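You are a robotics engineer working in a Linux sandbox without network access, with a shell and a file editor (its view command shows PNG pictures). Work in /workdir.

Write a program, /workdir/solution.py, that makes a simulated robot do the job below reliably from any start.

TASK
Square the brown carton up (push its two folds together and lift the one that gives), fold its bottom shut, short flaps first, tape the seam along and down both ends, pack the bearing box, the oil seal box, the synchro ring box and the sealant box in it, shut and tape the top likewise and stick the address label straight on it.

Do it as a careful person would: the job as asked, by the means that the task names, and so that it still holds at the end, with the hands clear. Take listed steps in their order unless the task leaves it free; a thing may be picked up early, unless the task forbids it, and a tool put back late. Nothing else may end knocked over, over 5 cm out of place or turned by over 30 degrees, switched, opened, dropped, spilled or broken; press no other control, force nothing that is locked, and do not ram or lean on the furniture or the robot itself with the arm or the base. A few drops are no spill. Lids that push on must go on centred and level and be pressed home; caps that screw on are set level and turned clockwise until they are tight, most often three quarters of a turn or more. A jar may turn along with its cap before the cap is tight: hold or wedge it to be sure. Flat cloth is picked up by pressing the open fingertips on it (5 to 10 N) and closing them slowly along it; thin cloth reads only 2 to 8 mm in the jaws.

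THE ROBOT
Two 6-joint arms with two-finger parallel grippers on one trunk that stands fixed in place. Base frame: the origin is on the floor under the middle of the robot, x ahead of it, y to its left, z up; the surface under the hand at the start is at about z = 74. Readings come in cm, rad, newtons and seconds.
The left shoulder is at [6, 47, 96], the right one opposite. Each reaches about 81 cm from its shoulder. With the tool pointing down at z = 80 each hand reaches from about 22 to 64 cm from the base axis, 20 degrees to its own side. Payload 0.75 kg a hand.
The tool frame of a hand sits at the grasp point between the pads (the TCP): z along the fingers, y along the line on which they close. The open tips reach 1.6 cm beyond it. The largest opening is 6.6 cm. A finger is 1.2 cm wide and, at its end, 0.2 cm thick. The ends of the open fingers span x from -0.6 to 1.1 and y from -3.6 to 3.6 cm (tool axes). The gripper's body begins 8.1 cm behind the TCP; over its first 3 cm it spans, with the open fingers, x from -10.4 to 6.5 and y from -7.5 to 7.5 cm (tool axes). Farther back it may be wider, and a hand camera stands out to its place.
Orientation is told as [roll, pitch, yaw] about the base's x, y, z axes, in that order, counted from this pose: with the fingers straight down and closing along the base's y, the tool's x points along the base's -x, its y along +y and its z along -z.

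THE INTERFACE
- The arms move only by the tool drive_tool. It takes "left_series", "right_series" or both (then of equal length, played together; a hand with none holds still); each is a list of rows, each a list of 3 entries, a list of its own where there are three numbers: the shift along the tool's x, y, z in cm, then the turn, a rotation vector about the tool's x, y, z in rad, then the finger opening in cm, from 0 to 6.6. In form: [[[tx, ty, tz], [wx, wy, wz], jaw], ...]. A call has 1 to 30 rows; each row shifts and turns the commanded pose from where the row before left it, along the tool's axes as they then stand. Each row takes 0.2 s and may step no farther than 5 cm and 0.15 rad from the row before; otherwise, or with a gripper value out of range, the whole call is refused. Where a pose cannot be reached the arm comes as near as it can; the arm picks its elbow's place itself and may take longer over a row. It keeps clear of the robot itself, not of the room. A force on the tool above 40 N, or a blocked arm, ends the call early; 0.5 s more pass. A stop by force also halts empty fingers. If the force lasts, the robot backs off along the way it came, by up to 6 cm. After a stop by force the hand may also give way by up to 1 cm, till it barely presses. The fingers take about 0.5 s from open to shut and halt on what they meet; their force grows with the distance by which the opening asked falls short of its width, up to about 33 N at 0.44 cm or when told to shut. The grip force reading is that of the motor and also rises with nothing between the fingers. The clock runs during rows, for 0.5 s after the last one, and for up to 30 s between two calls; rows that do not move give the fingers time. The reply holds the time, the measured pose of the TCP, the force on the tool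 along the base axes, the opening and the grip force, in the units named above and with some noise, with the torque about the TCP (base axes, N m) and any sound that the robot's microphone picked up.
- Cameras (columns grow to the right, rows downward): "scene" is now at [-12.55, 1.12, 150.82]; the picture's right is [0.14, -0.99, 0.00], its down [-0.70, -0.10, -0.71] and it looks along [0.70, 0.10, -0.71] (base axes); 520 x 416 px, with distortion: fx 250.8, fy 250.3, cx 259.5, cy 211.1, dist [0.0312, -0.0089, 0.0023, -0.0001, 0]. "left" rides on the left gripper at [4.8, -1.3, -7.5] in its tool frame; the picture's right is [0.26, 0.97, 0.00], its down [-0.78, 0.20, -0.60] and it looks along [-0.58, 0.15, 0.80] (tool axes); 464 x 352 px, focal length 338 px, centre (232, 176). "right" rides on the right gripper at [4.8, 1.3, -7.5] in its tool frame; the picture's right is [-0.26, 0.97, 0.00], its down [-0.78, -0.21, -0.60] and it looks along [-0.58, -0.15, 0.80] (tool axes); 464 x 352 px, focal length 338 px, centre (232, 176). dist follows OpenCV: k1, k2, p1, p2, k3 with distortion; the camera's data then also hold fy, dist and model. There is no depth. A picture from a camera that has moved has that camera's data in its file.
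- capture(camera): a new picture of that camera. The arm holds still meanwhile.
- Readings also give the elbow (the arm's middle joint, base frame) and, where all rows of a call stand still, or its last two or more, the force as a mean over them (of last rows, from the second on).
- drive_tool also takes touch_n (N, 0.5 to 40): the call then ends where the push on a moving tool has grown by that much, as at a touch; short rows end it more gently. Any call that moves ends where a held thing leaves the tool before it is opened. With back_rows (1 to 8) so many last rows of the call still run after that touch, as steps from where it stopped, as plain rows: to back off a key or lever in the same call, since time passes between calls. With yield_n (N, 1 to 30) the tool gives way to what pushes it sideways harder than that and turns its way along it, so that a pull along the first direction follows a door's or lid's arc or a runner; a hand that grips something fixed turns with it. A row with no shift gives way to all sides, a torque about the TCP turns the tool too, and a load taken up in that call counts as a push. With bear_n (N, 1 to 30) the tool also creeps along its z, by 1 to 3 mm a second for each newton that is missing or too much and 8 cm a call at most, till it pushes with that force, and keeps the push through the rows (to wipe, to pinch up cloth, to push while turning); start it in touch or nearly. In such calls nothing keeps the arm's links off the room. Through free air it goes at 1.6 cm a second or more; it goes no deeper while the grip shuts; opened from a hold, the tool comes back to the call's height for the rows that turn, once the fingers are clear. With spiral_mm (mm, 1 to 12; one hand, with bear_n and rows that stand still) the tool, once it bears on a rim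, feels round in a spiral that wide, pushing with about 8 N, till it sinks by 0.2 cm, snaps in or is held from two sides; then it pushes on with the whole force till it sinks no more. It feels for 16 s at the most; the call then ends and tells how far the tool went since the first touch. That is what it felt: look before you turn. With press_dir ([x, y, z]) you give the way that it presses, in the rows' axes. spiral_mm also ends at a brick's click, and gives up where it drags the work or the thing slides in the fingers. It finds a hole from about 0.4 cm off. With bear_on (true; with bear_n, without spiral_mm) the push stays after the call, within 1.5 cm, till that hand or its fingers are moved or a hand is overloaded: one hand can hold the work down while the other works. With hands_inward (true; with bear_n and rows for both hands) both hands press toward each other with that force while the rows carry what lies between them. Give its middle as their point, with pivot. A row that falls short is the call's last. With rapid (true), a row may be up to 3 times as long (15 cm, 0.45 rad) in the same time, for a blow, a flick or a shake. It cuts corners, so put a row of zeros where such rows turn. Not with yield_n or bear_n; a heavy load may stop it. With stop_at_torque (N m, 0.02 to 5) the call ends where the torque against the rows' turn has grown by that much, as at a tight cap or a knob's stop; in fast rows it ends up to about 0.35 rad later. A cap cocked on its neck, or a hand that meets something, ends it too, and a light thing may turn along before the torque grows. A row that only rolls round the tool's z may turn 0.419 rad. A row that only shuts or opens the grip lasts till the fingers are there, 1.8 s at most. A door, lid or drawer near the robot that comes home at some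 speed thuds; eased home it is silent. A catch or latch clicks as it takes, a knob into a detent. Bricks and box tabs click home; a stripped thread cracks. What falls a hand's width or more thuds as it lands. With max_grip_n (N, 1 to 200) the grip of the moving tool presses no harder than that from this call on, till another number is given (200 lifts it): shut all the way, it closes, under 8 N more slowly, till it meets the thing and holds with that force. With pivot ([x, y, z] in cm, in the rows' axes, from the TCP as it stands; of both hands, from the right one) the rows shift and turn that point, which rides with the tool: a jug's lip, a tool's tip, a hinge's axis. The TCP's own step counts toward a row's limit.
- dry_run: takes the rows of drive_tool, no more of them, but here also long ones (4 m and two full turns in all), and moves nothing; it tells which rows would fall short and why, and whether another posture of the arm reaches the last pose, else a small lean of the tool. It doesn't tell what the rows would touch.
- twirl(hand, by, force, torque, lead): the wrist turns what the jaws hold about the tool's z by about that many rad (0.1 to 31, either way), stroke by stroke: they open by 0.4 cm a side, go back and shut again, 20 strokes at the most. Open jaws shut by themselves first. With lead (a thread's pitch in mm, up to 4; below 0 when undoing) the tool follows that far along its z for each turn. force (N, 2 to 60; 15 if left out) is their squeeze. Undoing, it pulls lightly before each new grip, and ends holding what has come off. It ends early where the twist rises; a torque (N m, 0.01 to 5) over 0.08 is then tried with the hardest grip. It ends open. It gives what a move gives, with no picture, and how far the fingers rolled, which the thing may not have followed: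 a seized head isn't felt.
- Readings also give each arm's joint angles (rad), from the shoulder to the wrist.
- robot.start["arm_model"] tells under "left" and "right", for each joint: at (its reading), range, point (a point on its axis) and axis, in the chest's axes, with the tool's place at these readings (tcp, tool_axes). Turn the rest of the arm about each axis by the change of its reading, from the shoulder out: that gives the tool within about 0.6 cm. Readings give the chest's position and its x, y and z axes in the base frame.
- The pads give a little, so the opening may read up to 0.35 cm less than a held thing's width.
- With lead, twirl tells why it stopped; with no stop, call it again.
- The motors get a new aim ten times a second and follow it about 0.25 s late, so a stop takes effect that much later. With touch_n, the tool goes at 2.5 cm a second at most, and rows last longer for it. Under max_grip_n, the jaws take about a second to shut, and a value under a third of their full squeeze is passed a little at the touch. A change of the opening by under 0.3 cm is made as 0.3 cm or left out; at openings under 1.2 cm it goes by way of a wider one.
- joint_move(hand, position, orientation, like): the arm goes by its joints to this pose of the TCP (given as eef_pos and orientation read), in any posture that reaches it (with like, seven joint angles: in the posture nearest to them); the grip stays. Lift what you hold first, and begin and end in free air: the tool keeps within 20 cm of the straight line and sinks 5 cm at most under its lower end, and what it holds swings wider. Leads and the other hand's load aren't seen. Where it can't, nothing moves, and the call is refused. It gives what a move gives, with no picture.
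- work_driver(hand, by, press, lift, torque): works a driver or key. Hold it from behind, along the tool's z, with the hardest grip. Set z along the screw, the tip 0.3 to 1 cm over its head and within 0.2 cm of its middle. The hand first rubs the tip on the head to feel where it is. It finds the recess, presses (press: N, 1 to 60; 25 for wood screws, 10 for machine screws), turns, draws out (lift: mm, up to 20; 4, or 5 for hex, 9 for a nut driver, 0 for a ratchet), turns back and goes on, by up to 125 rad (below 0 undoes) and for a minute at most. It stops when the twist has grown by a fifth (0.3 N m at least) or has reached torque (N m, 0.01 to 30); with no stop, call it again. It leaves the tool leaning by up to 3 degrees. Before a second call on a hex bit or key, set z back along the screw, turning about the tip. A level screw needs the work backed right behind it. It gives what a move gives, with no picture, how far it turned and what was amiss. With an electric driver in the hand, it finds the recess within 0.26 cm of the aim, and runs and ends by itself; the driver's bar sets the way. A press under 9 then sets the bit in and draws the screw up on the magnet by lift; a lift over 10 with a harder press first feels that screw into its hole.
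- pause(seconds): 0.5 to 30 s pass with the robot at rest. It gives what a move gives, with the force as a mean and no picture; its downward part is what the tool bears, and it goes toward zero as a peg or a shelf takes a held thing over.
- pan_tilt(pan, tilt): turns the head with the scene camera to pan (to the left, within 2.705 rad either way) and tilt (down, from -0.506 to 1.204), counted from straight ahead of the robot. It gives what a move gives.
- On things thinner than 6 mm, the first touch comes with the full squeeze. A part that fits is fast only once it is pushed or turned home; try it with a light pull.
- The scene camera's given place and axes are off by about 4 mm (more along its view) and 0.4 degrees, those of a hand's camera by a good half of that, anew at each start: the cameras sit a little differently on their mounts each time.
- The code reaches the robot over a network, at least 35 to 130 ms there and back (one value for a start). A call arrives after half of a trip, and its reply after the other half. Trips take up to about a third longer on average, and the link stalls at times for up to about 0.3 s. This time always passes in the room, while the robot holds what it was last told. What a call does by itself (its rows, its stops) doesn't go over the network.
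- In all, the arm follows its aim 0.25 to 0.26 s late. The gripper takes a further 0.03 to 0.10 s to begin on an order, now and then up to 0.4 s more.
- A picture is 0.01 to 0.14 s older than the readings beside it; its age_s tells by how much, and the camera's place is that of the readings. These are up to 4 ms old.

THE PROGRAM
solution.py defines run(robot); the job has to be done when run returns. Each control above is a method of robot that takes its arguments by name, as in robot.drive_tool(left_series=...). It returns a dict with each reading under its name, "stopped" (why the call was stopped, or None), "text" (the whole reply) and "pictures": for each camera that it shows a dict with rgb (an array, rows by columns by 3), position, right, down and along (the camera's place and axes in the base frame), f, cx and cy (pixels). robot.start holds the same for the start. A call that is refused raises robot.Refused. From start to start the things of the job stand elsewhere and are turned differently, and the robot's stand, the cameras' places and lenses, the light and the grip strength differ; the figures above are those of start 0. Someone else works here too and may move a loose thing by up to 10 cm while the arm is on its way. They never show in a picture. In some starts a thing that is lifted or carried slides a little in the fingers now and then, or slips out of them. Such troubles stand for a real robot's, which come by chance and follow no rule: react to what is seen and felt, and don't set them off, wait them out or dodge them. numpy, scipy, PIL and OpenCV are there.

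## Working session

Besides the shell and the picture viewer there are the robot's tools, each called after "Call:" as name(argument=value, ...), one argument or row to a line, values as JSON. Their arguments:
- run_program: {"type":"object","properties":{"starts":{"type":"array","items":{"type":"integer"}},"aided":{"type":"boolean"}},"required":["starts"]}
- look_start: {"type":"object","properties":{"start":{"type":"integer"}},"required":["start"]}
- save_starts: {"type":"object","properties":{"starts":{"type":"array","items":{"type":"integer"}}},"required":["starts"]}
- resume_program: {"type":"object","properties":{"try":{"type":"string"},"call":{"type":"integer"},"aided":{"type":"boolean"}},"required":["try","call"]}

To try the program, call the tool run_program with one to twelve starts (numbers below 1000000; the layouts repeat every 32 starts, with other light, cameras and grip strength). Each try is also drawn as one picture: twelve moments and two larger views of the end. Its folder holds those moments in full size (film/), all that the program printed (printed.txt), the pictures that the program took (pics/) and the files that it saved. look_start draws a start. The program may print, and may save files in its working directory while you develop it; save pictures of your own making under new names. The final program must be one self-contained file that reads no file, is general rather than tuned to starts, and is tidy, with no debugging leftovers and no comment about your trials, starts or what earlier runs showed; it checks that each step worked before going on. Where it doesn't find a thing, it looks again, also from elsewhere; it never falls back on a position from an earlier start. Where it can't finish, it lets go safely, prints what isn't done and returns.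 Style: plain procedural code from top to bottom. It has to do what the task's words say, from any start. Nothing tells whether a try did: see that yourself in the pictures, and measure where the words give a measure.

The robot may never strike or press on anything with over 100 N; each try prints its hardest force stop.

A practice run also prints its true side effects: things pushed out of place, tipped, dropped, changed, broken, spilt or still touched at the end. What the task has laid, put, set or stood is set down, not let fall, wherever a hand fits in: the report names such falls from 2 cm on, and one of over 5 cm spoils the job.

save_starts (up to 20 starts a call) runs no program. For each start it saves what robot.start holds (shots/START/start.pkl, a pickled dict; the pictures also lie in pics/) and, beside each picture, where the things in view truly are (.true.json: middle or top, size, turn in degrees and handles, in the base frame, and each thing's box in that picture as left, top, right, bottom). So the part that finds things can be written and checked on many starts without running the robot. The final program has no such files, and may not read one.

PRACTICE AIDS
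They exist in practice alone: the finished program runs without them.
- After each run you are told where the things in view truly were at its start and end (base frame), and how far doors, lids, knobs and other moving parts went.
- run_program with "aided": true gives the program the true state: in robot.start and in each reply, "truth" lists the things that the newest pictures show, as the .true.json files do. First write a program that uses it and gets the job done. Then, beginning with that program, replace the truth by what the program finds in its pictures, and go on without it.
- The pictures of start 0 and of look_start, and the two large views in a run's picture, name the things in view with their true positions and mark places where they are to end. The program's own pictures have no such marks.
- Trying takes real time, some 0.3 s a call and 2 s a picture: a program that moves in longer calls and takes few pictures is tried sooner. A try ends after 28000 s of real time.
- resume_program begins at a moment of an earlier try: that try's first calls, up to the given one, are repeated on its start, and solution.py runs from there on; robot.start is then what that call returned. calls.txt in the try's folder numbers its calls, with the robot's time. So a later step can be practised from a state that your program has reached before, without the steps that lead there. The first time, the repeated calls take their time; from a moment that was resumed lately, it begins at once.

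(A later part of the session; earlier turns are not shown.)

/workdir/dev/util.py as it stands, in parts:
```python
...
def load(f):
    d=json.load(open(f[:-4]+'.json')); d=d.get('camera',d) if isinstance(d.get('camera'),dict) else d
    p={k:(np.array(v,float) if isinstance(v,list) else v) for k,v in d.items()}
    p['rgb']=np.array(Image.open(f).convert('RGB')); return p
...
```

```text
truly, at the start (base frame, cm): bearing box middle [52.1, 23.1, 76.0], turned 70.0 degrees; brown carton inside top [33.1, -11.9, 81.8], turned -68.0 degrees; oil seal box middle [48.0, 14.4, 75.9], turned 61.0 degrees; synchro ring box middle [39.3, 28.7, 76.4], turned 63.0 degrees; sealant box middle [35.9, 19.7, 76.3], turned 158.0 degrees; address label middle [64.0, 16.6, 81.5], turned -85.0 degrees; brown carton left wall middle [35.8, -7.0, 74.8], turned to 2.0 degrees (shut 90.0, open 0.0); brown carton left bottom flap middle [28.0, -10.2, 74.8], turned to 0.0 degrees (shut 90.0, open 0.0); brown carton front bottom flap middle [29.0, -13.6, 74.2], turned to 0.0 degrees (shut 90.0, open 0.0); order board middle [42.4, 22.1, 74.4], turned 66.0 degrees; brown carton left top flap middle [43.7, -3.7, 74.8], turned to 0.0 degrees (shut 90.0, open 0.0); brown carton front top flap middle [45.4, -6.8, 74.2], turned to 0.0 degrees (shut 90.0, open 0.0); brown carton back wall middle [42.9, -24.1, 75.1], turned to 178.0 degrees (shut 90.0, open 0.0); brown carton back bottom flap middle [34.7, -27.5, 75.1], turned to 0.0 degrees (shut 90.0, open 0.0); brown carton back top flap middle [51.1, -20.7, 75.1], turned to 0.0 degrees (shut 90.0, open 0.0); label feeder middle [66.6, 16.8, 77.7], turned -85.0 degrees
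truly, at the end (base frame, cm): brown carton middle [39.3, -1.4, 79.2], turned 1.0 degrees; sealant box middle [36.9, -9.1, 78.2], turned -178.0 degrees; address label middle [38.5, -8.3, 84.5], turned -90.0 degrees; red tape gun middle [43.9, -49.8, 76.9], turned -4.0 degrees; needle bearing middle [54.0, 61.0, 76.2], turned -13.0 degrees; blue-ringed gear middle [54.0, 69.5, 76.2], turned -2.0 degrees; brown carton back top flap middle [39.8, -12.9, 84.3], turned to 90.0 degrees (shut 90.0, open 0.0)
truly, parts that move: brown carton left wall turns from 90 (shut) to 0 (open) degrees: 2 at the start, 2 to 135.1 on the way, 88.7 at the end; brown carton left bottom flap turns from 90 (shut) to 0 (open) degrees: 0 at the start, -0.6 to 108.8 on the way, 89.7 at the end; brown carton front bottom flap turns from 90 (shut) to 0 (open) degrees: 0 at the start, -10.5 to 90.2 on the way, 90 at the end; brown carton left top flap turns from 90 (shut) to 0 (open) degrees: 0 at the start, 0 to 119.3 on the way, 89.8 at the end; brown carton front top flap turns from 90 (shut) to 0 (open) degrees: 0 at the start, -60.7 to 90.2 on the way, 90.1 at the end; brown carton back wall turns from 90 (shut) to 0 (open) degrees: 178 at the start, 45 to 178 on the way, 91.3 at the end; brown carton back bottom flap turns from 90 (shut) to 0 (open) degrees: 0 at the start, -17.1 to 90.4 on the way, 90 at the end; brown carton back top flap turns from 90 (shut) to 0 (open) degrees: 0 at the start, -37.6 to 90.4 on the way, 90 at the end
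Now finding the things
Now making way for the carton
Now squaring the carton up
Now standing it bottom up
Now keeping the board in its place
Now shutting and taping its bottom
Now turning it over
Now opening its top
Now packing the bearing box
Now packing the oil seal box
Now packing the synchro ring box
Now packing the sealant box
Now shutting and taping its top
Now putting the label on
Now pressing the label down
Now seeing the board in its place
The job is done.

start 164: the program ran to its end; ended at 1094 s after 865 calls; force stops 2, the hardest at 44 N; side effects: none; picture: runs/101_start164/film.png
truly, at the start (base frame, cm): bearing box middle [51.9, 18.4, 76.0], turned 25.0 degrees; brown carton inside top [37.4, -12.9, 81.8], turned -65.0 degrees; oil seal box middle [42.9, 15.3, 75.9], turned 16.0 degrees; synchro ring box middle [47.0, 31.5, 76.4], turned 18.0 degrees; sealant box middle [38.2, 27.6, 76.3], turned 113.0 degrees; address label middle [64.0, 8.7, 81.5], turned -92.0 degrees; order board middle [44.4, 24.7, 74.4], turned 21.0 degrees; brown carton left bottom flap middle [32.3, -11.5, 74.8], turned to 0.0 degrees (shut 90.0, open 0.0); brown carton front bottom flap middle [33.4, -14.8, 74.2], turned to 0.0 degrees (shut 90.0, open 0.0); brown carton left wall middle [39.9, -7.9, 74.8], turned to 2.0 degrees (shut 90.0, open 0.0); brown carton back bottom flap middle [39.8, -28.4, 75.1], turned to 0.0 degrees (shut 90.0, open 0.0); brown carton back wall middle [47.8, -24.6, 75.1], turned to 178.0 degrees (shut 90.0, open 0.0); brown carton left top flap middle [47.6, -4.2, 74.8], turned to 0.0 degrees (shut 90.0, open 0.0); brown carton front top flap middle [49.5, -7.3, 74.2], turned to 0.0 degrees (shut 90.0, open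 0.0); brown carton back top flap middle [55.9, -20.8, 75.1], turned to 0.0 degrees (shut 90.0, open 0.0); label feeder middle [66.6, 8.6, 77.7], turned -92.0 degrees
truly, at the end (base frame, cm): brown carton middle [39.5, -2.5, 79.2], turned 6.0 degrees; sealant box middle [38.0, -9.8, 78.2], turned -169.0 degrees; address label middle [39.2, -9.7, 84.5], turned -84.0 degrees; red tape gun middle [43.4, -46.4, 76.9], turned -3.0 degrees; needle bearing middle [54.0, 61.0, 76.2], turned -13.0 degrees; blue-ringed gear middle [54.0, 69.5, 76.2], turned -2.0 degrees; order board middle [44.4, 24.7, 74.4], turned 21.0 degrees; brown carton back top flap middle [40.9, -14.0, 84.3], turned to 90.1 degrees (shut 90.0, open 0.0)
truly, parts that move: brown carton left bottom flap turns from 90 (shut) to 0 (open) degrees: 0 at the start, 0 to 106.6 on the way, 89.7 at the end; brown carton front bottom flap turns from 90 (shut) to 0 (open) degrees: 0 at the start, -8.1 to 90.3 on the way, 90 at the end; brown carton left wall turns from 90 (shut) to 0 (open) degrees: 2 at the start, 2 to 135.1 on the way, 89.5 at the end; brown carton back bottom flap turns from 90 (shut) to 0 (open) degrees: 0 at the start, -7.3 to 90.3 on the way, 90 at the end; brown carton back wall turns from 90 (shut) to 0 (open) degrees: 178 at the start, 45 to 178 on the way, 90.5 at the end; brown carton left top flap turns from 90 (shut) to 0 (open) degrees: 0 at the start, 0 to 116.7 on the way, 89.9 at the end; brown carton front top flap turns from 90 (shut) to 0 (open) degrees: 0 at the start, -57.8 to 90.3 on the way, 90.2 at the end; brown carton back top flap turns from 90 (shut) to 0 (open) degrees: 0 at the start, -38.7 to 90.3 on the way, 90.1 at the end
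Now finding the things
Now making way for the carton
Now squaring the carton up
Now standing it bottom up
Now keeping the board in its place
Now shutting and taping its bottom
Now turning it over
Now opening its top
Now packing the bearing box
Now packing the oil seal box
Now packing the synchro ring box
Now packing the sealant box
Now shutting and taping its top
Now putting the label on
Now pressing the label down
Now seeing the board in its place
The job is done.

start 165: the program ran to its end; ended at 1194 s after 883 calls; force stops 2, the hardest at 42 N; side effects: none; picture: runs/101_start165/film.png
truly, at the start (base frame, cm): brown carton middle [39.8, -12.4, 74.2], turned -105.0 degrees; bearing box middle [43.5, 31.0, 76.0], turned 156.0 degrees; brown carton inside top [35.5, -11.2, 81.8], turned -105.0 degrees; oil seal box middle [51.8, 26.2, 75.9], turned 147.0 degrees; synchro ring box middle [36.9, 18.7, 76.4], turned 149.0 degrees; sealant box middle [45.5, 14.5, 76.3], turned -116.0 degrees; address label middle [64.3, 7.8, 81.5], turned -85.0 degrees; order board middle [43.7, 21.2, 74.4], turned 152.0 degrees; brown carton left bottom flap middle [32.5, -6.8, 74.8], turned to 0.0 degrees (shut 90.0, open 0.0); brown carton front bottom flap middle [31.2, -10.1, 74.2], turned to 0.0 degrees (shut 90.0, open 0.0); brown carton left wall middle [40.7, -9.0, 74.8], turned to 2.0 degrees (shut 90.0, open 0.0); brown carton back bottom flap middle [27.4, -24.6, 75.1], turned to 0.0 degrees (shut 90.0, open 0.0); brown carton back wall middle [36.0, -26.9, 75.1], turned to 178.0 degrees (shut 90.0, open 0.0); brown carton left top flap middle [48.9, -11.2, 74.8], turned to 0.0 degrees (shut 90.0, open 0.0); brown carton front top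 flap middle [48.4, -14.7, 74.2], turned to 0.0 degrees (shut 90.0, open 0.0); brown carton back top flap middle [44.6, -29.2, 75.1], turned to 0.0 degrees (shut 90.0, open 0.0)
truly, at the end (base frame, cm): brown carton middle [40.7, -3.9, 79.2], turned 3.0 degrees; sealant box middle [38.6, -12.0, 78.2], turned -175.0 degrees; address label middle [39.9, -11.7, 84.5], turned -88.0 degrees; red tape gun middle [45.4, -49.1, 76.9], turned -14.0 degrees; needle bearing middle [54.0, 61.0, 76.2], turned -13.0 degrees; brown carton back top flap middle [41.3, -15.5, 84.3], turned to 90.1 degrees (shut 90.0, open 0.0); blue-ringed gear middle [54.0, 69.5, 76.2], turned -2.0 degrees
truly, parts that move: brown carton left bottom flap turns from 90 (shut) to 0 (open) degrees: 0 at the start, -0.1 to 112.4 on the way, 89.7 at the end; brown carton front bottom flap turns from 90 (shut) to 0 (open) degrees: 0 at the start, -8.9 to 90.2 on the way, 90 at the end; brown carton left wall turns from 90 (shut) to 0 (open) degrees: 2 at the start, 2 to 135.1 on the way, 89.9 at the end; brown carton back bottom flap turns from 90 (shut) to 0 (open) degrees: 0 at the start, -6.3 to 90.4 on the way, 90 at the end; brown carton back wall turns from 90 (shut) to 0 (open) degrees: 178 at the start, 45 to 178 on the way, 90.1 at the end; brown carton left top flap turns from 90 (shut) to 0 (open) degrees: 0 at the start, 0 to 120.8 on the way, 89.9 at the end; brown carton front top flap turns from 90 (shut) to 0 (open) degrees: 0 at the start, -58.2 to 90.3 on the way, 90.2 at the end; brown carton back top flap turns from 90 (shut) to 0 (open) degrees: 0 at the start, -35.2 to 90.3 on the way, 90.1 at the end
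Now finding the things
Now making way for the carton
Now squaring the carton up
Now standing it bottom up
Now keeping the board in its place
Now shutting and taping its bottom
Now turning it over
Now opening its top
Now packing the bearing box
Now packing the oil seal box
Now packing the synchro ring box
Now packing the sealant box
Now shutting and taping its top
Now putting the label on
Now pressing the label down
Now seeing the board in its place
The job is done.

start 166: the program ran to its end; ended at 1219 s after 929 calls; force stops 4, the hardest at 40 N; side effects: none; picture: runs/101_start166/film.png
truly, at the start (base frame, cm): brown carton middle [44.8, -25.6, 74.2], turned -78.0 degrees; bearing box middle [51.8, 4.7, 76.0], turned 76.0 degrees; brown carton inside top [40.4, -26.5, 81.8], turned -78.0 degrees; oil seal box middle [48.5, -4.4, 75.9], turned 67.0 degrees; synchro ring box middle [38.5, 9.1, 76.4], turned 69.0 degrees; sealant box middle [35.9, -0.2, 76.3], turned 164.0 degrees; address label middle [62.8, -11.3, 81.5], turned -92.0 degrees; order board middle [42.2, 2.8, 74.4], turned 72.0 degrees; brown carton front bottom flap middle [36.1, -27.5, 74.2], turned to 0.0 degrees (shut 90.0, open 0.0); brown carton left bottom flap middle [35.7, -24.0, 74.8], turned to 0.0 degrees (shut 90.0, open 0.0); brown carton back bottom flap middle [39.3, -42.1, 75.1], turned to 0.0 degrees (shut 90.0, open 0.0); brown carton left wall middle [44.0, -22.2, 74.8], turned to 2.0 degrees (shut 90.0, open 0.0); brown carton back wall middle [48.0, -40.2, 75.1], turned to 178.0 degrees (shut 90.0, open 0.0); brown carton front top flap middle [53.4, -23.7, 74.2], turned to 0.0 degrees (shut 90.0, open 0.0); brown carton left top flap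 middle [52.3, -20.3, 74.8], turned to 0.0 degrees (shut 90.0, open 0.0); brown carton back top flap middle [56.7, -38.3, 75.1], turned to 0.0 degrees (shut 90.0, open 0.0)
truly, at the end (base frame, cm): brown carton middle [33.3, -9.2, 79.2], turned 4.0 degrees; synchro ring box middle [39.1, -17.0, 76.2], turned -91.0 degrees; address label middle [32.4, -17.1, 84.5], turned -83.0 degrees; brown carton back top flap middle [34.2, -20.7, 84.3], turned to 90.0 degrees (shut 90.0, open 0.0); blue-ringed gear middle [54.0, 49.5, 76.2], turned -2.0 degrees; red tape gun middle [43.1, -69.7, 76.9], turned -12.0 degrees; needle bearing middle [54.0, 41.0, 76.2], turned -13.0 degrees; brown carton left top flap middle [26.5, -17.3, 83.9], turned to 89.9 degrees (shut 90.0, open 0.0); brown carton left wall middle [22.7, -17.6, 79.2], turned to 89.1 degrees (shut 90.0, open 0.0); brown carton front top flap middle [33.5, -13.0, 84.3], turned to 90.2 degrees (shut 90.0, open 0.0)
truly, parts that move: brown carton front bottom flap turns from 90 (shut) to 0 (open) degrees: 0 at the start, -12.9 to 90.3 on the way, 90 at the end; brown carton left bottom flap turns from 90 (shut) to 0 (open) degrees: 0 at the start, -1.4 to 109.5 on the way, 89.7 at the end; brown carton back bottom flap turns from 90 (shut) to 0 (open) degrees: 0 at the start, -9.8 to 90.4 on the way, 90 at the end; brown carton left wall turns from 90 (shut) to 0 (open) degrees: 2 at the start, 2 to 135.1 on the way, 89.1 at the end; brown carton back wall turns from 90 (shut) to 0 (open) degrees: 178 at the start, 45 to 178 on the way, 90.9 at the end; brown carton front top flap turns from 90 (shut) to 0 (open) degrees: 0 at the start, -52.9 to 90.3 on the way, 90.2 at the end; brown carton left top flap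 turns from 90 (shut) to 0 (open) degrees: 0 at the start, -1.2 to 119.7 on the way, 89.9 at the end; brown carton back top flap turns from 90 (shut) to 0 (open) degrees: 0 at the start, -37.5 to 90.3 on the way, 90 at the end
Now finding the things
Now making way for the carton
Now squaring the carton up
Now standing it bottom up
Now keeping the board in its place
Now shutting and taping its bottom
Now turning it over
Once more, as the carton has been moved
Now opening its top
Now packing the bearing box
Now packing the oil seal box
Now packing the synchro ring box
Now packing the sealant box
Now shutting and taping its top
Now putting the label on
Now pressing the label down
Now seeing the board in its place
The job is done.

start 167: the program ran to its end; ended at 1270 s after 951 calls; force stops 7, the hardest at 46 N; side effects: none; picture: runs/101_start167/film.png
truly, at the start (base frame, cm): bearing box middle [35.9, 32.1, 76.0], turned 179.0 degrees; brown carton inside top [28.8, -5.5, 81.8], turned -91.0 degrees; oil seal box middle [45.4, 30.9, 75.9], turned 170.0 degrees; synchro ring box middle [34.6, 18.2, 76.4], turned 172.0 degrees; sealant box middle [44.2, 17.8, 76.3], turned -93.0 degrees; address label middle [58.7, 9.5, 81.5], turned -94.0 degrees; brown carton left wall middle [33.3, -2.1, 74.8], turned to 2.0 degrees (shut 90.0, open 0.0); brown carton back wall middle [33.1, -20.6, 75.1], turned to 178.0 degrees (shut 90.0, open 0.0); brown carton front top flap middle [42.1, -5.7, 74.2], turned to 0.0 degrees (shut 90.0, open 0.0); brown carton left top flap middle [41.8, -2.2, 74.8], turned to 0.0 degrees (shut 90.0, open 0.0); brown carton front bottom flap middle [24.4, -5.5, 74.2], turned to 0.0 degrees (shut 90.0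, open 0.0); brown carton left bottom flap middle [24.8, -2.0, 74.8], turned to 0.0 degrees (shut 90.0, open 0.0); brown carton back top flap middle [41.9, -20.7, 75.1], turned to 0.0 degrees (shut 90.0, open 0.0); brown carton back bottom flap middle [24.2, -20.4, 75.1], turned to 0.0 degrees (shut 90.0, open 0.0); order board middle [39.9, 23.2, 74.4], turned 175.0 degrees; label feeder middle [61.3, 9.3, 77.7], turned -94.0 degrees
truly, at the end (base frame, cm): brown carton middle [39.1, -3.6, 79.2], turned 9.0 degrees; sealant box middle [37.4, -11.2, 78.2], turned -171.0 degrees; address label middle [39.0, -10.7, 84.5], turned -81.0 degrees; red tape gun middle [40.8, -45.3, 76.9], turned 25.0 degrees; needle bearing middle [49.0, 61.0, 76.2], turned -13.0 degrees; blue-ringed gear middle [49.0, 69.5, 76.2], turned -2.0 degrees; mainshaft bearing middle [57.5, 61.0, 75.6], turned -90.0 degrees; order board middle [39.9, 23.2, 74.4], turned 175.0 degrees; brown carton back top flap middle [41.0, -15.0, 84.3], turned to 89.9 degrees (shut 90.0, open 0.0); brown carton left top flap middle [33.1, -12.3, 83.9], turned to 89.7 degrees (shut 90.0, open 0.0)
truly, parts that move: brown carton left wall turns from 90 (shut) to 0 (open) degrees: 2 at the start, 2 to 135 on the way, 89.7 at the end; brown carton back wall turns from 90 (shut) to 0 (open) degrees: 178 at the start, 45 to 178 on the way, 90.3 at the end; brown carton front top flap turns from 90 (shut) to 0 (open) degrees: 0 at the start, -60.2 to 90.1 on the way, 90.1 at the end; brown carton left top flap turns from 90 (shut) to 0 (open) degrees: 0 at the start, -0.3 to 122.1 on the way, 89.7 at the end; brown carton front bottom flap turns from 90 (shut) to 0 (open) degrees: 0 at the start, -15.3 to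 90.2 on the way, 90 at the end; brown carton left bottom flap turns from 90 (shut) to 0 (open) degrees: 0 at the start, 0 to 102.6 on the way, 89.7 at the end; brown carton back top flap turns from 90 (shut) to 0 (open) degrees: 0 at the start, -35.2 to 90.3 on the way, 89.9 at the end; brown carton back bottom flap turns from 90 (shut) to 0 (open) degrees: 0 at the start, -5.3 to 90.4 on the way, 90 at the end
Now finding the things
Now making way for the carton
Now squaring the carton up
Once more, as the carton does not rise
Now standing it bottom up
Now keeping the board in its place
Now shutting and taping its bottom
Now turning it over
Now opening its top
Now packing the bearing box
Now packing the oil seal box
Now packing the synchro ring box
Now packing the sealant box
Now shutting and taping its top
Once more, as the far short flap does not go in
Now putting the label on
Now pressing the label down
Now seeing the board in its place
The job is done.

start 168: the program ran to its end; ended at 1157 s after 898 calls; force stops 5, the hardest at 42 N; side effects: none; picture: runs/101_start168/film.png
truly, at the start (base frame, cm): brown carton middle [43.6, -5.0, 74.2], turned -99.0 degrees; bearing box middle [42.8, 17.0, 76.0], turned -85.0 degrees; brown carton inside top [39.2, -4.4, 81.8], turned -99.0 degrees; oil seal box middle [42.8, 26.6, 75.9], turned -94.0 degrees; synchro ring box middle [56.8, 17.4, 76.4], turned -92.0 degrees; sealant box middle [56.0, 26.9, 76.3], turned 3.0 degrees; address label middle [69.5, 18.5, 81.5], turned -91.0 degrees; brown carton back bottom flap middle [32.6, -18.5, 75.1], turned to 0.0 degrees (shut 90.0, open 0.0); brown carton front bottom flap middle [34.8, -3.7, 74.2], turned to 0.0 degrees (shut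 90.0, open 0.0); brown carton back wall middle [41.3, -19.9, 75.1], turned to 178.0 degrees (shut 90.0, open 0.0); brown carton left bottom flap middle [35.7, -0.3, 74.8], turned to 0.0 degrees (shut 90.0, open 0.0); brown carton left wall middle [44.1, -1.6, 74.8], turned to 2.0 degrees (shut 90.0, open 0.0); brown carton back top flap middle [50.1, -21.2, 75.1], turned to 0.0 degrees (shut 90.0, open 0.0); brown carton front top flap middle [52.4, -6.4, 74.2], turned to 0.0 degrees (shut 90.0, open 0.0); brown carton left top flap middle [52.5, -2.9, 74.8], turned to 0.0 degrees (shut 90.0, open 0.0); order board middle [51.2, 22.0, 74.4], turned -89.0 degrees
truly, at the end (base frame, cm): brown carton middle [40.5, -3.1, 79.2], turned 7.0 degrees; sealant box middle [38.6, -10.9, 78.2], turned 8.0 degrees; address label middle [40.5, -10.5, 84.5], turned -87.0 degrees; red tape gun middle [47.1, -39.1, 76.9], turned -5.0 degrees; brown carton back top flap middle [41.9, -14.5, 84.3], turned to 90.1 degrees (shut 90.0, open 0.0)
truly, parts that move: brown carton back bottom flap turns from 90 (shut) to 0 (open) degrees: 0 at the start, -8.2 to 90.4 on the way, 90 at the end; brown carton front bottom flap turns from 90 (shut) to 0 (open) degrees: 0 at the start, -12.2 to 90.2 on the way, 90 at the end; brown carton back wall turns from 90 (shut) to 0 (open) degrees: 178 at the start, 45 to 178 on the way, 90.6 at the end; brown carton left bottom flap turns from 90 (shut) to 0 (open) degrees: 0 at the start, -0.1 to 105.2 on the way, 89.7 at the end; brown carton left wall turns from 90 (shut) to 0 (open) degrees: 2 at the start, 2 to 135.1 on the way, 89.4 at the end; brown carton back top flap turns from 90 (shut) to 0 (open) degrees: 0 at the start, -38.3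 to 90.3 on the way, 90.1 at the end; brown carton front top flap turns from 90 (shut) to 0 (open) degrees: 0 at the start, -55.9 to 90.3 on the way, 90.2 at the end; brown carton left top flap turns from 90 (shut) to 0 (open) degrees: 0 at the start, 0 to 119.2 on the way, 89.9 at the end
Now finding the things
Now making way for the carton
Now squaring the carton up
Now standing it bottom up
Now keeping the board in its place
Now shutting and taping its bottom
Now turning it over
Once more, as the carton has been moved
Once more, as the carton has been moved
Now opening its top
Now packing the bearing box
Now packing the oil seal box
Once more, as the oil seal box is not as it seemed from afar
Now packing the synchro ring box
Now packing the sealant box
Now shutting and taping its top
Now putting the label on
Now pressing the label down
Now seeing the board in its place
The job is done.

start 169: the program ran to its end; ended at 1275 s after 997 calls; force stops 9, the hardest at 40 N; side effects: none; picture: runs/101_start169/film.png
truly, at the start (base frame, cm): brown carton middle [42.5, -27.5, 74.2], turned -90.0 degrees; bearing box middle [33.2, 12.7, 76.0], turned -178.0 degrees; brown carton inside top [38.0, -27.5, 81.8], turned -90.0 degrees; oil seal box middle [42.8, 12.0, 75.9], turned 173.0 degrees; synchro ring box middle [32.6, -1.3, 76.4], turned 175.0 degrees; sealant box middle [42.2, -1.2, 76.3], turned -90.0 degrees; address label middle [63.4, -7.0, 81.5], turned -90.0 degrees; order board middle [37.6, 4.0, 74.4], turned 178.0 degrees; brown carton front bottom flap middle [33.6, -27.5, 74.2], turned to 0.0 degrees (shut 90.0, open 0.0); brown carton left bottom flap middle [34.0, -24.0, 74.8], turned to 0.0 degrees (shut 90.0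, open 0.0); brown carton back bottom flap middle [33.6, -42.5, 75.1], turned to 0.0 degrees (shut 90.0, open 0.0); brown carton left wall middle [42.5, -24.0, 74.8], turned to 2.0 degrees (shut 90.0, open 0.0); brown carton back wall middle [42.5, -42.5, 75.1], turned to 178.0 degrees (shut 90.0, open 0.0); brown carton left top flap middle [51.0, -24.0, 74.8], turned to 0.0 degrees (shut 90.0, open 0.0); brown carton front top flap middle [51.4, -27.5, 74.2], turned to 0.0 degrees (shut 90.0, open 0.0); brown carton back top flap middle [51.4, -42.5, 75.1], turned to 0.0 degrees (shut 90.0, open 0.0)
truly, at the end (base frame, cm): brown carton middle [37.7, -10.2, 79.2], turned 9.0 degrees; sealant box middle [36.2, -17.9, 78.2], turned -166.0 degrees; address label middle [38.6, -17.9, 84.5], turned -83.0 degrees; brown carton back top flap middle [39.6, -21.6, 84.3], turned to 89.8 degrees (shut 90.0, open 0.0); red tape gun middle [44.9, -65.3, 76.9], turned 9.0 degrees; brown carton left top flap middle [31.7, -19.0, 83.9], turned to 89.9 degrees (shut 90.0, open 0.0); blue-ringed gear middle [54.0, 49.5, 76.2], turned -2.0 degrees; needle bearing middle [54.0, 41.0, 76.2], turned -13.0 degrees; brown carton left wall middle [27.9, -19.6, 79.2], turned to 89.8 degrees (shut 90.0, open 0.0); brown carton front top flap middle [38.3, -14.0, 84.3], turned to 90.2 degrees (shut 90.0, open 0.0)
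truly, parts that move: brown carton front bottom flap turns from 90 (shut) to 0 (open) degrees: 0 at the start, -12.1 to 89.7 on the way, 89.7 at the end; brown carton left bottom flap turns from 90 (shut) to 0 (open) degrees: 0 at the start, -1.7 to 98.5 on the way, 89.7 at the end; brown carton back bottom flap turns from 90 (shut) to 0 (open) degrees: 0 at the start, -10 to 90.4 on the way, 89.8 at the end; brown carton left wall turns from 90 (shut) to 0 (open) degrees: 2 at the start, 2 to 135 on the way, 89.8 at the end; brown carton back wall turns from 90 (shut) to 0 (open) degrees: 178 at the start, 45 to 178 on the way, 90.2 at the end; brown carton left top flap turns from 90 (shut) to 0 (open) degrees: 0 at the start, -0.4 to 122.3 on the way, 89.9 at the end; brown carton front top flap turns from 90 (shut) to 0 (open) degrees: 0 at the start, -60.4 to 90.3 on the way, 90.2 at the end; brown carton back top flap turns from 90 (shut) to 0 (open) degrees: 0 at the start, -36.8 to 90.4 on the way, 89.8 at the end
Now finding the things
Now making way for the carton
Now squaring the carton up
Once more, as the carton does not rise
Now standing it bottom up
Now keeping the board in its place
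Now shutting and taping its bottom
Now turning it over
Now opening its top
Now packing the bearing box
Now packing the oil seal box
Now packing the synchro ring box
Now packing the sealant box
Now shutting and taping its top
Now putting the label on
Now pressing the label down
Now seeing the board in its place
The job is done.

start 170: the program ran to its end; ended at 1200 s after 942 calls; force stops 1, the hardest at 40 N; side effects: none; picture: runs/101_start170/film.png
truly, at the start (base frame, cm): brown carton middle [44.9, -8.1, 74.2], turned -72.0 degrees; bearing box middle [39.0, 12.7, 76.0], turned -41.0 degrees; brown carton inside top [40.6, -9.4, 81.8], turned -72.0 degrees; oil seal box middle [32.4, 19.8, 75.9], turned -50.0 degrees; synchro ring box middle [48.9, 22.6, 76.4], turned -48.0 degrees; sealant box middle [41.8, 29.1, 76.3], turned 47.0 degrees; address label middle [63.9, 12.6, 81.5], turned -91.0 degrees; order board middle [41.6, 22.1, 74.4], turned -45.0 degrees; brown carton front bottom flap middle [36.4, -10.8, 74.2], turned to 0.0 degrees (shut 90.0, open 0.0); brown carton left bottom flap middle [35.7, -7.3, 74.8], turned to 0.0 degrees (shut 90.0, open 0.0); brown carton back bottom flap middle [40.9, -25.1, 75.1], turned to 0.0 degrees (shut 90.0, open 0.0); brown carton left wall middle [43.8, -4.7, 74.8], turned to 2.0 degrees (shut 90.0, open 0.0); brown carton back wall middle [49.4, -22.4, 75.1], turned to 178.0 degrees (shut 90.0, open 0.0); brown carton front top flap middle [53.3, -5.4, 74.2], turned to 0.1 degrees (shut 90.0, open 0.0); brown carton left top flap middle [51.9, -2.2, 74.8], turned to 0.0 degrees (shut 90.0, open 0.0); brown carton back top flap middle [57.8, -19.7, 75.1], turned to -0.0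 degrees (shut 90.0, open 0.0)
truly, at the end (base frame, cm): brown carton middle [40.6, -3.6, 79.2], turned 2.0 degrees; sealant box middle [38.5, -11.3, 78.2], turned 4.0 degrees; address label middle [40.1, -11.5, 84.5], turned -91.0 degrees; red tape gun middle [45.8, -47.6, 76.9], turned 17.0 degrees; needle bearing middle [54.0, 61.0, 76.2], turned -13.0 degrees; brown carton back top flap middle [41.1, -15.2, 84.3], turned to 90.0 degrees (shut 90.0, open 0.0); blue-ringed gear middle [54.0, 69.5, 76.2], turned -2.0 degrees
truly, parts that move: brown carton front bottom flap turns from 90 (shut) to 0 (open) degrees: 0 at the start, -10.8 to 90.2 on the way, 90 at the end; brown carton left bottom flap turns from 90 (shut) to 0 (open) degrees: 0 at the start, 0 to 106.5 on the way, 89.7 at the end; brown carton back bottom flap turns from 90 (shut) to 0 (open) degrees: 0 at the start, -5.9 to 90.4 on the way, 90 at the end; brown carton left wall turns from 90 (shut) to 0 (open) degrees: 2 at the start, 2 to 135.1 on the way, 89.9 at the end; brown carton back wall turns from 90 (shut) to 0 (open) degrees: 178 at the start, 45 to 178 on the way, 90.1 at the end; brown carton front top flap turns from 90 (shut) to 0 (open) degrees: 0.1 at the start, -58.5 to 90.3 on the way, 90.2 at the end; brown carton left top flap turns from 90 (shut) to 0 (open) degrees: 0 at the start, -0.9 to 121.7 on the way, 89.9 at the end; brown carton back top flap turns from 90 (shut) to 0 (open) degrees: -0 at the start, -36.6 to 90.4 on the way, 90 at the end
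Now finding the things
Now making way for the carton
Now squaring the carton up
Now standing it bottom up
Now keeping the board in its place
Now shutting and taping its bottom
Now turning it over
Now opening its top
Now packing the bearing box
Now packing the oil seal box
Now packing the synchro ring box
Now packing the sealant box
Now shutting and taping its top
Once more, as the tape has torn on the way
Now putting the label on
Now pressing the label down
Now seeing the board in its place
The job is done.

start 171: the program ran to its end; ended at 1101 s after 863 calls; force stops 4, the hardest at 48 N; side effects: none; picture: runs/101_start171/film.png
truly, at the start (base frame, cm): bearing box middle [48.5, 29.6, 76.0], turned 91.0 degrees; brown carton inside top [35.1, 1.7, 81.8], turned -100.0 degrees; oil seal box middle [47.7, 20.1, 75.9], turned 82.0 degrees; synchro ring box middle [34.6, 30.4, 76.4], turned 84.0 degrees; sealant box middle [34.6, 20.8, 76.3], turned 179.0 degrees; address label middle [61.5, 16.0, 81.5], turned -76.0 degrees; brown carton front bottom flap middle [30.7, 2.4, 74.2], turned to 0.0 degrees (shut 90.0, open 0.0); brown carton left wall middle [40.1, 4.4, 74.8], turned to 2.0 degrees (shut 90.0, open 0.0); brown carton back wall middle [37.0, -13.9, 75.1], turned to 178.0 degrees (shut 90.0, open 0.0); brown carton left bottom flap middle [31.7, 5.8, 74.8], turned to 0.0 degrees (shut 90.0, open 0.0); brown carton back bottom flap middle [28.2, -12.4, 75.1], turned to 0.0 degrees (shut 90.0, open 0.0); brown carton front top flap middle [48.2, -0.6, 74.2], turned to 0.0 degrees (shut 90.0, open 0.0); brown carton left top flap middle [48.4, 3.0, 74.8], turned to 0.0 degrees (shut 90.0, open 0.0); brown carton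 back top flap middle [45.7, -15.4, 75.1], turned to 0.0 degrees (shut 90.0, open 0.0); order board middle [39.8, 25.3, 74.4], turned 87.0 degrees; label feeder middle [64.0, 16.6, 77.7], turned -76.0 degrees
truly, at the end (base frame, cm): brown carton middle [41.4, -3.8, 79.2], turned 3.0 degrees; sealant box middle [39.5, -11.6, 78.1], turned -179.0 degrees; address label middle [40.6, -11.6, 84.5], turned -90.0 degrees; red tape gun middle [43.9, -42.8, 76.9], turned 3.0 degrees; needle bearing middle [54.0, 61.0, 76.2], turned -13.0 degrees; order board middle [39.8, 25.3, 74.4], turned 87.0 degrees; brown carton back top flap middle [42.1, -15.4, 84.3], turned to 89.9 degrees (shut 90.0, open 0.0); blue-ringed gear middle [54.0, 69.5, 76.2], turned -2.0 degrees
truly, parts that move: brown carton front bottom flap turns from 90 (shut) to 0 (open) degrees: 0 at the start, -10.2 to 90.3 on the way, 90 at the end; brown carton left wall turns from 90 (shut) to 0 (open) degrees: 2 at the start, 2 to 135.1 on the way, 89 at the end; brown carton back wall turns from 90 (shut) to 0 (open) degrees: 178 at the start, 45 to 178 on the way, 91 at the end; brown carton left bottom flap turns from 90 (shut) to 0 (open) degrees: 0 at the start, 0 to 105.4 on the way, 89.7 at the end; brown carton back bottom flap turns from 90 (shut) to 0 (open) degrees: 0 at the start, -8 to 90.4 on the way, 90 at the end; brown carton front top flap turns from 90 (shut) to 0 (open) degrees: 0 at the start, -55.8 to 90.3 on the way, 90.2 at the end; brown carton left top flap turns from 90 (shut) to 0 (open) degrees: 0 at the start, 0 to 121.2 on the way, 89.9 at the end; brown carton back top flap turns from 90 (shut) to 0 (open) degrees: 0 at the start, -36.7 to 90.3 on the way, 89.9 at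 the end
Now finding the things
Now making way for the carton
Now squaring the carton up
Now standing it bottom up
Now keeping the board in its place
Now shutting and taping its bottom
Now turning it over
Now opening its top
Now packing the bearing box
Now packing the oil seal box
Now packing the synchro ring box
Now packing the sealant box
Now shutting and taping its top
Now putting the label on
Now pressing the label down
Now seeing the board in its place
The job is done.
```

View /workdir/runs/101_start160/film.png

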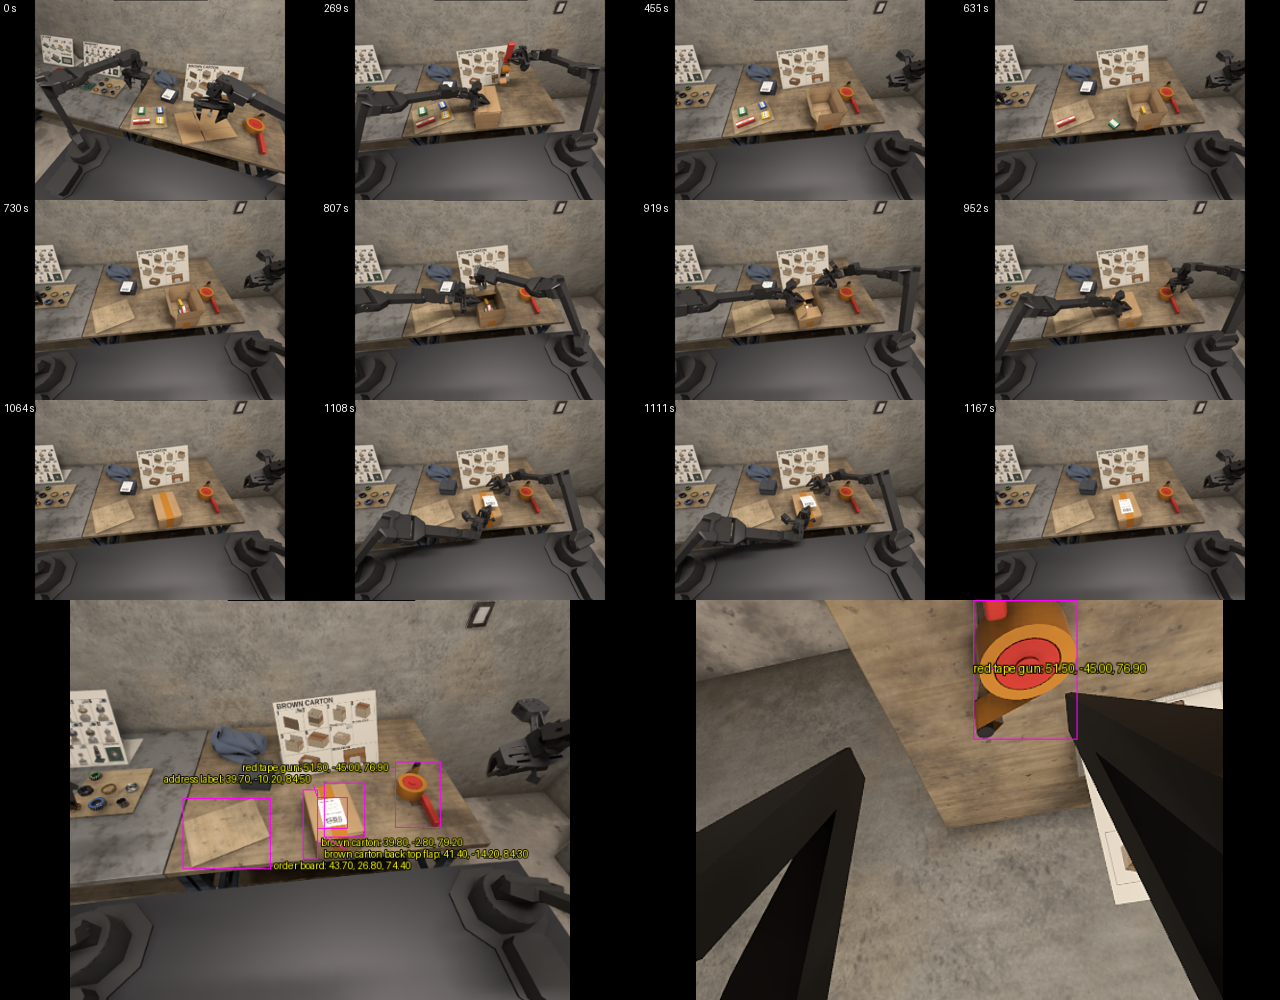

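```bash
cd /workdir; cmp solution.py /tmp/sol_101.py && echo same; ls runs/101_start160 runs/101_start160/film; ls runs/101_start160/pics | wc -l; ls runs/101_start160/pics | tail -8; head -5 runs/101_start160/calls.txt
```

```text
same
runs/101_start160:
calls.txt
film
film.png
pics
printed.txt
solution.py

runs/101_start160/film:
00_0s.png
01_269s.png
02_455s.png
03_631s.png
04_730s.png
05_807s.png
06_919s.png
07_952s.png
08_1064s.png
09_1108s.png
10_1111s.png
11_1167s.png
272
926_scene.json
926_scene.png
951_scene.json
951_scene.png
952_scene.json
952_scene.png
965_scene.json
965_scene.png
1 1.6 s joint_move
2 3.8 s joint_move
3 5.1 s pan_tilt
4 5.2 s capture
5 5.3 s capture
```

```bash
cd /workdir; cat runs/101_start160/pics/965_scene.json | head -c 700; echo; cat > dev/sheet.py <<'E'
import sys,glob,json,re,os,numpy as np
from PIL import Image,ImageDraw
run=sys.argv[1]; starts=sys.argv[3:]; out=sys.argv[2]
def proj(j,p):
    d=np.array([j['right'],j['down'],j['along']])@(np.array(p)-j['position']); return j['cx']+j['f']*d[0]/d[2], j['cy']+j['f']*d[1]/d[2]
rows=[]
for s in starts:
    d='/workdir/runs/%s_start%s/pics/'%(run,s)
    P=sorted(((int(os.path.basename(f).split('_')[0]),os.path.basename(f).split('_')[1][:-5],f) for f in glob.glob(d+'*.json') if 'true' not in f))
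    J=[(n,c,f[:-5]+'.png',json.load(open(f))) for n,c,f in P]
    far=[i for i,(n,c,f,j) in enumerate(J) if c=='right' and j['along'][0]<-0.2 and j['position'][0]>54 and j['position'][2]<93 and j['along'][1]>0.5]
    inside=[i for i,(n,c,f,j) in enumerate(J) if c=='right' and j['position'][2]>98 and j['along'][2]<-0.6 and far and far[0]<i<far[-1] and j['position'][1]>-36 and j['position'][2]<112]
    print(s,'far',[J[i][0] for i in far],'inside',[J[i][0] for i in inside])
    rows.append((s,J,far,inside))
W=256;H=200
im=Image.new('RGB',(W*6,H*len(rows)))
for r,(s,J,far,inside) in enumerate(rows):
    k=int(np.argmax(np.diff([J[i][0] for i in far]))) if len(far)>1 else 0
    b,t=far[k],far[-1]
    prev=lambda i:max(a for a in range(i) if J[a][1]=='scene')
    last=max(a for a in range(len(J)) if J[a][1]=='scene')
    ins=[i for i in inside if J[i][0]<J[t][0]-100]
    for c,i in enumerate([prev(b),b,ins[-1] if ins else b,prev(t),t,last]):
        n,cam,f,j=J[i]; p=Image.open(f).convert('RGB')
        if cam=='scene':
            x,y=proj(j,(39,-13,81)); p=p.crop((int(x-72),int(y-56),int(x+72),int(y+56)))
        p=p.resize((W,H),Image.LANCZOS); ImageDraw.Draw(p).text((3,3),'%s #%d'%(s,n),fill=(255,255,0)); im.paste(p,(c*W,r*H))
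im.save(out)
E
python3 dev/sheet.py 101 /tmp/s1.png 160 161 162 163 164 165; python3 dev/sheet.py 101 /tmp/s2.png 166 167 168 169 170 171
```

```text
{"position": [-12.85, -0.77, 150.29], "right": [-0.0978, -0.9952, 0.0], "down": [-0.7487, 0.0736, -0.6588], "along": [0.6556, -0.0644, -0.7523], "f": 268.8, "cx": 259.5, "cy": 211.1, "fy": 268.2, "dist": [0.0312, -0.0089, 0.0023, -0.0001, 0], "model": "radial", "age_s": 0.056}
160 far [890] inside []
161 far [891] inside []
162 far [938] inside []
163 far [846] inside []
164 far [838] inside []
165 far [856] inside []
166 far [891] inside []
167 far [920] inside []
168 far [869] inside []
169 far [971] inside []
170 far [818, 918] inside [845]
171 far [834] inside []
```

```bash
cd /workdir; python3 - <<'E'
import glob,json,os
P=sorted(((int(os.path.basename(f).split('_')[0]),f) for f in glob.glob('runs/101_start160/pics/*.json')))
print([ (n,os.path.basename(f).split('_')[1][0]) for n,f in P if 'scene' in f][:200].__repr__().replace(", 's')",'').replace('(',''))
for n,f in P:
    if 'scene' not in f:
        j=json.load(open(f)); print(n,f.split('_')[-1][0],[round(a) for a in j['position']],[round(a,2) for a in j['along']])
E
grep -c capture runs/101_start160/calls.txt; tail -3 runs/101_start160/calls.txt
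```

```text
[0, 5, 6, 7, 8, 9, 10, 21, 27, 64, 74, 76, 81, 96, 97, 98, 99, 104, 128, 129, 132, 155, 156, 160, 182, 186, 197, 201, 208, 209, 213, 229, 257, 308, 312, 318, 335, 336, 337, 342, 356, 357, 360, 365, 379, 380, 381, 408, 424, 427, 436, 437, 456, 457, 481, 496, 499, 508, 509, 537, 553, 557, 564, 565, 575, 576, 600, 615, 619, 627, 630, 649, 653, 674, 677, 680, 701, 702, 705, 726, 727, 731, 759, 763, 773, 777, 784, 785, 789, 804, 828, 887, 891, 892, 895, 921, 922, 925, 926, 951, 952, 965]
0 l [35, 30, 111] [0.56, 0.16, -0.81]
0 r [23, -7, 112] [0.57, -0.16, -0.81]
223 r [42, -51, 99] [-0.1, 0.49, -0.86]
228 r [54, -32, 115] [-0.03, 0.78, -0.63]
295 r [41, -52, 106] [-0.06, 0.47, -0.88]
311 r [58, -24, 96] [-0.43, 0.78, -0.46]
384 l [54, 16, 92] [-0.35, 0.39, -0.85]
387 l [53, 16, 89] [-0.42, 0.43, -0.8]
412 r [34, -6, 92] [-0.14, 0.37, -0.92]
415 r [32, -4, 88] [-0.18, 0.47, -0.87]
435 r [29, -21, 104] [0.47, -0.14, -0.87]
440 l [44, 12, 92] [-0.28, 0.45, -0.85]
443 l [43, 12, 89] [-0.34, 0.5, -0.8]
459 l [39, 22, 96] [0.22, -0.3, -0.93]
462 l [39, 19, 93] [0.28, -0.38, -0.88]
484 r [36, -8, 95] [-0.19, 0.47, -0.86]
487 r [35, -6, 91] [-0.25, 0.54, -0.8]
507 r [30, -21, 106] [0.56, -0.14, -0.82]
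513 l [49, 28, 93] [-0.3, 0.43, -0.85]
516 l [49, 29, 90] [-0.37, 0.47, -0.8]
541 r [36, -7, 92] [-0.22, 0.45, -0.86]
544 r [33, -5, 89] [-0.24, 0.55, -0.8]
563 r [33, -21, 103] [0.54, -0.15, -0.83]
568 l [34, 35, 93] [0.31, -0.39, -0.87]
571 l [35, 32, 89] [0.4, -0.45, -0.8]
578 l [41, 29, 93] [0.31, -0.38, -0.87]
581 l [42, 26, 89] [0.39, -0.44, -0.81]
603 r [36, -7, 92] [-0.2, 0.46, -0.86]
606 r [35, -6, 89] [-0.24, 0.55, -0.8]
625 r [30, -22, 103] [0.55, -0.15, -0.82]
799 r [42, -51, 99] [-0.1, 0.49, -0.87]
803 r [57, -28, 108] [-0.09, 0.68, -0.73]
874 r [39, -50, 105] [0.08, 0.39, -0.92]
890 r [61, -22, 89] [-0.52, 0.72, -0.46]
133
929 1165.3 s drive_tool
930 1167.3 s joint_move
931 1167.4 s capture
```

```bash
cd /workdir; sed -i "s/j\['position'\]\[2\]<93 and j\['along'\]\[1\]>0.5/j['position'][2]<99 and j['along'][2]>-0.6 and j['along'][1]>0.5/; s/j\['along'\]\[2\]<-0.6 and far/j['along'][2]<-0.6 and abs(j['along'][1])<0.3 and far/" dev/sheet.py; python3 dev/sheet.py 101 /tmp/s1.png 160 161 162 163 164 165; python3 dev/sheet.py 101 /tmp/s2.png 166 167 168 169 170 171
```

```text
160 far [311, 890] inside [435, 507, 563, 625]
161 far [323, 891] inside [447, 503, 559, 612]
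162 far [331, 938] inside [451, 505, 561, 615]
163 far [310, 846] inside [432, 485, 539, 593]
164 far [328, 838] inside [450, 506, 562, 616]
165 far [333, 856] inside [455, 511, 567, 621]
166 far [403, 891] inside [541, 592, 643, 669]
167 far [389, 920] inside [509, 564, 619, 673]
168 far [310, 869] inside [447, 538, 593, 646]
169 far [470, 971] inside [600, 657, 685, 744]
170 far [307, 818, 918] inside [428, 484, 539, 594]
171 far [312, 834] inside [434, 490, 544, 598]
```

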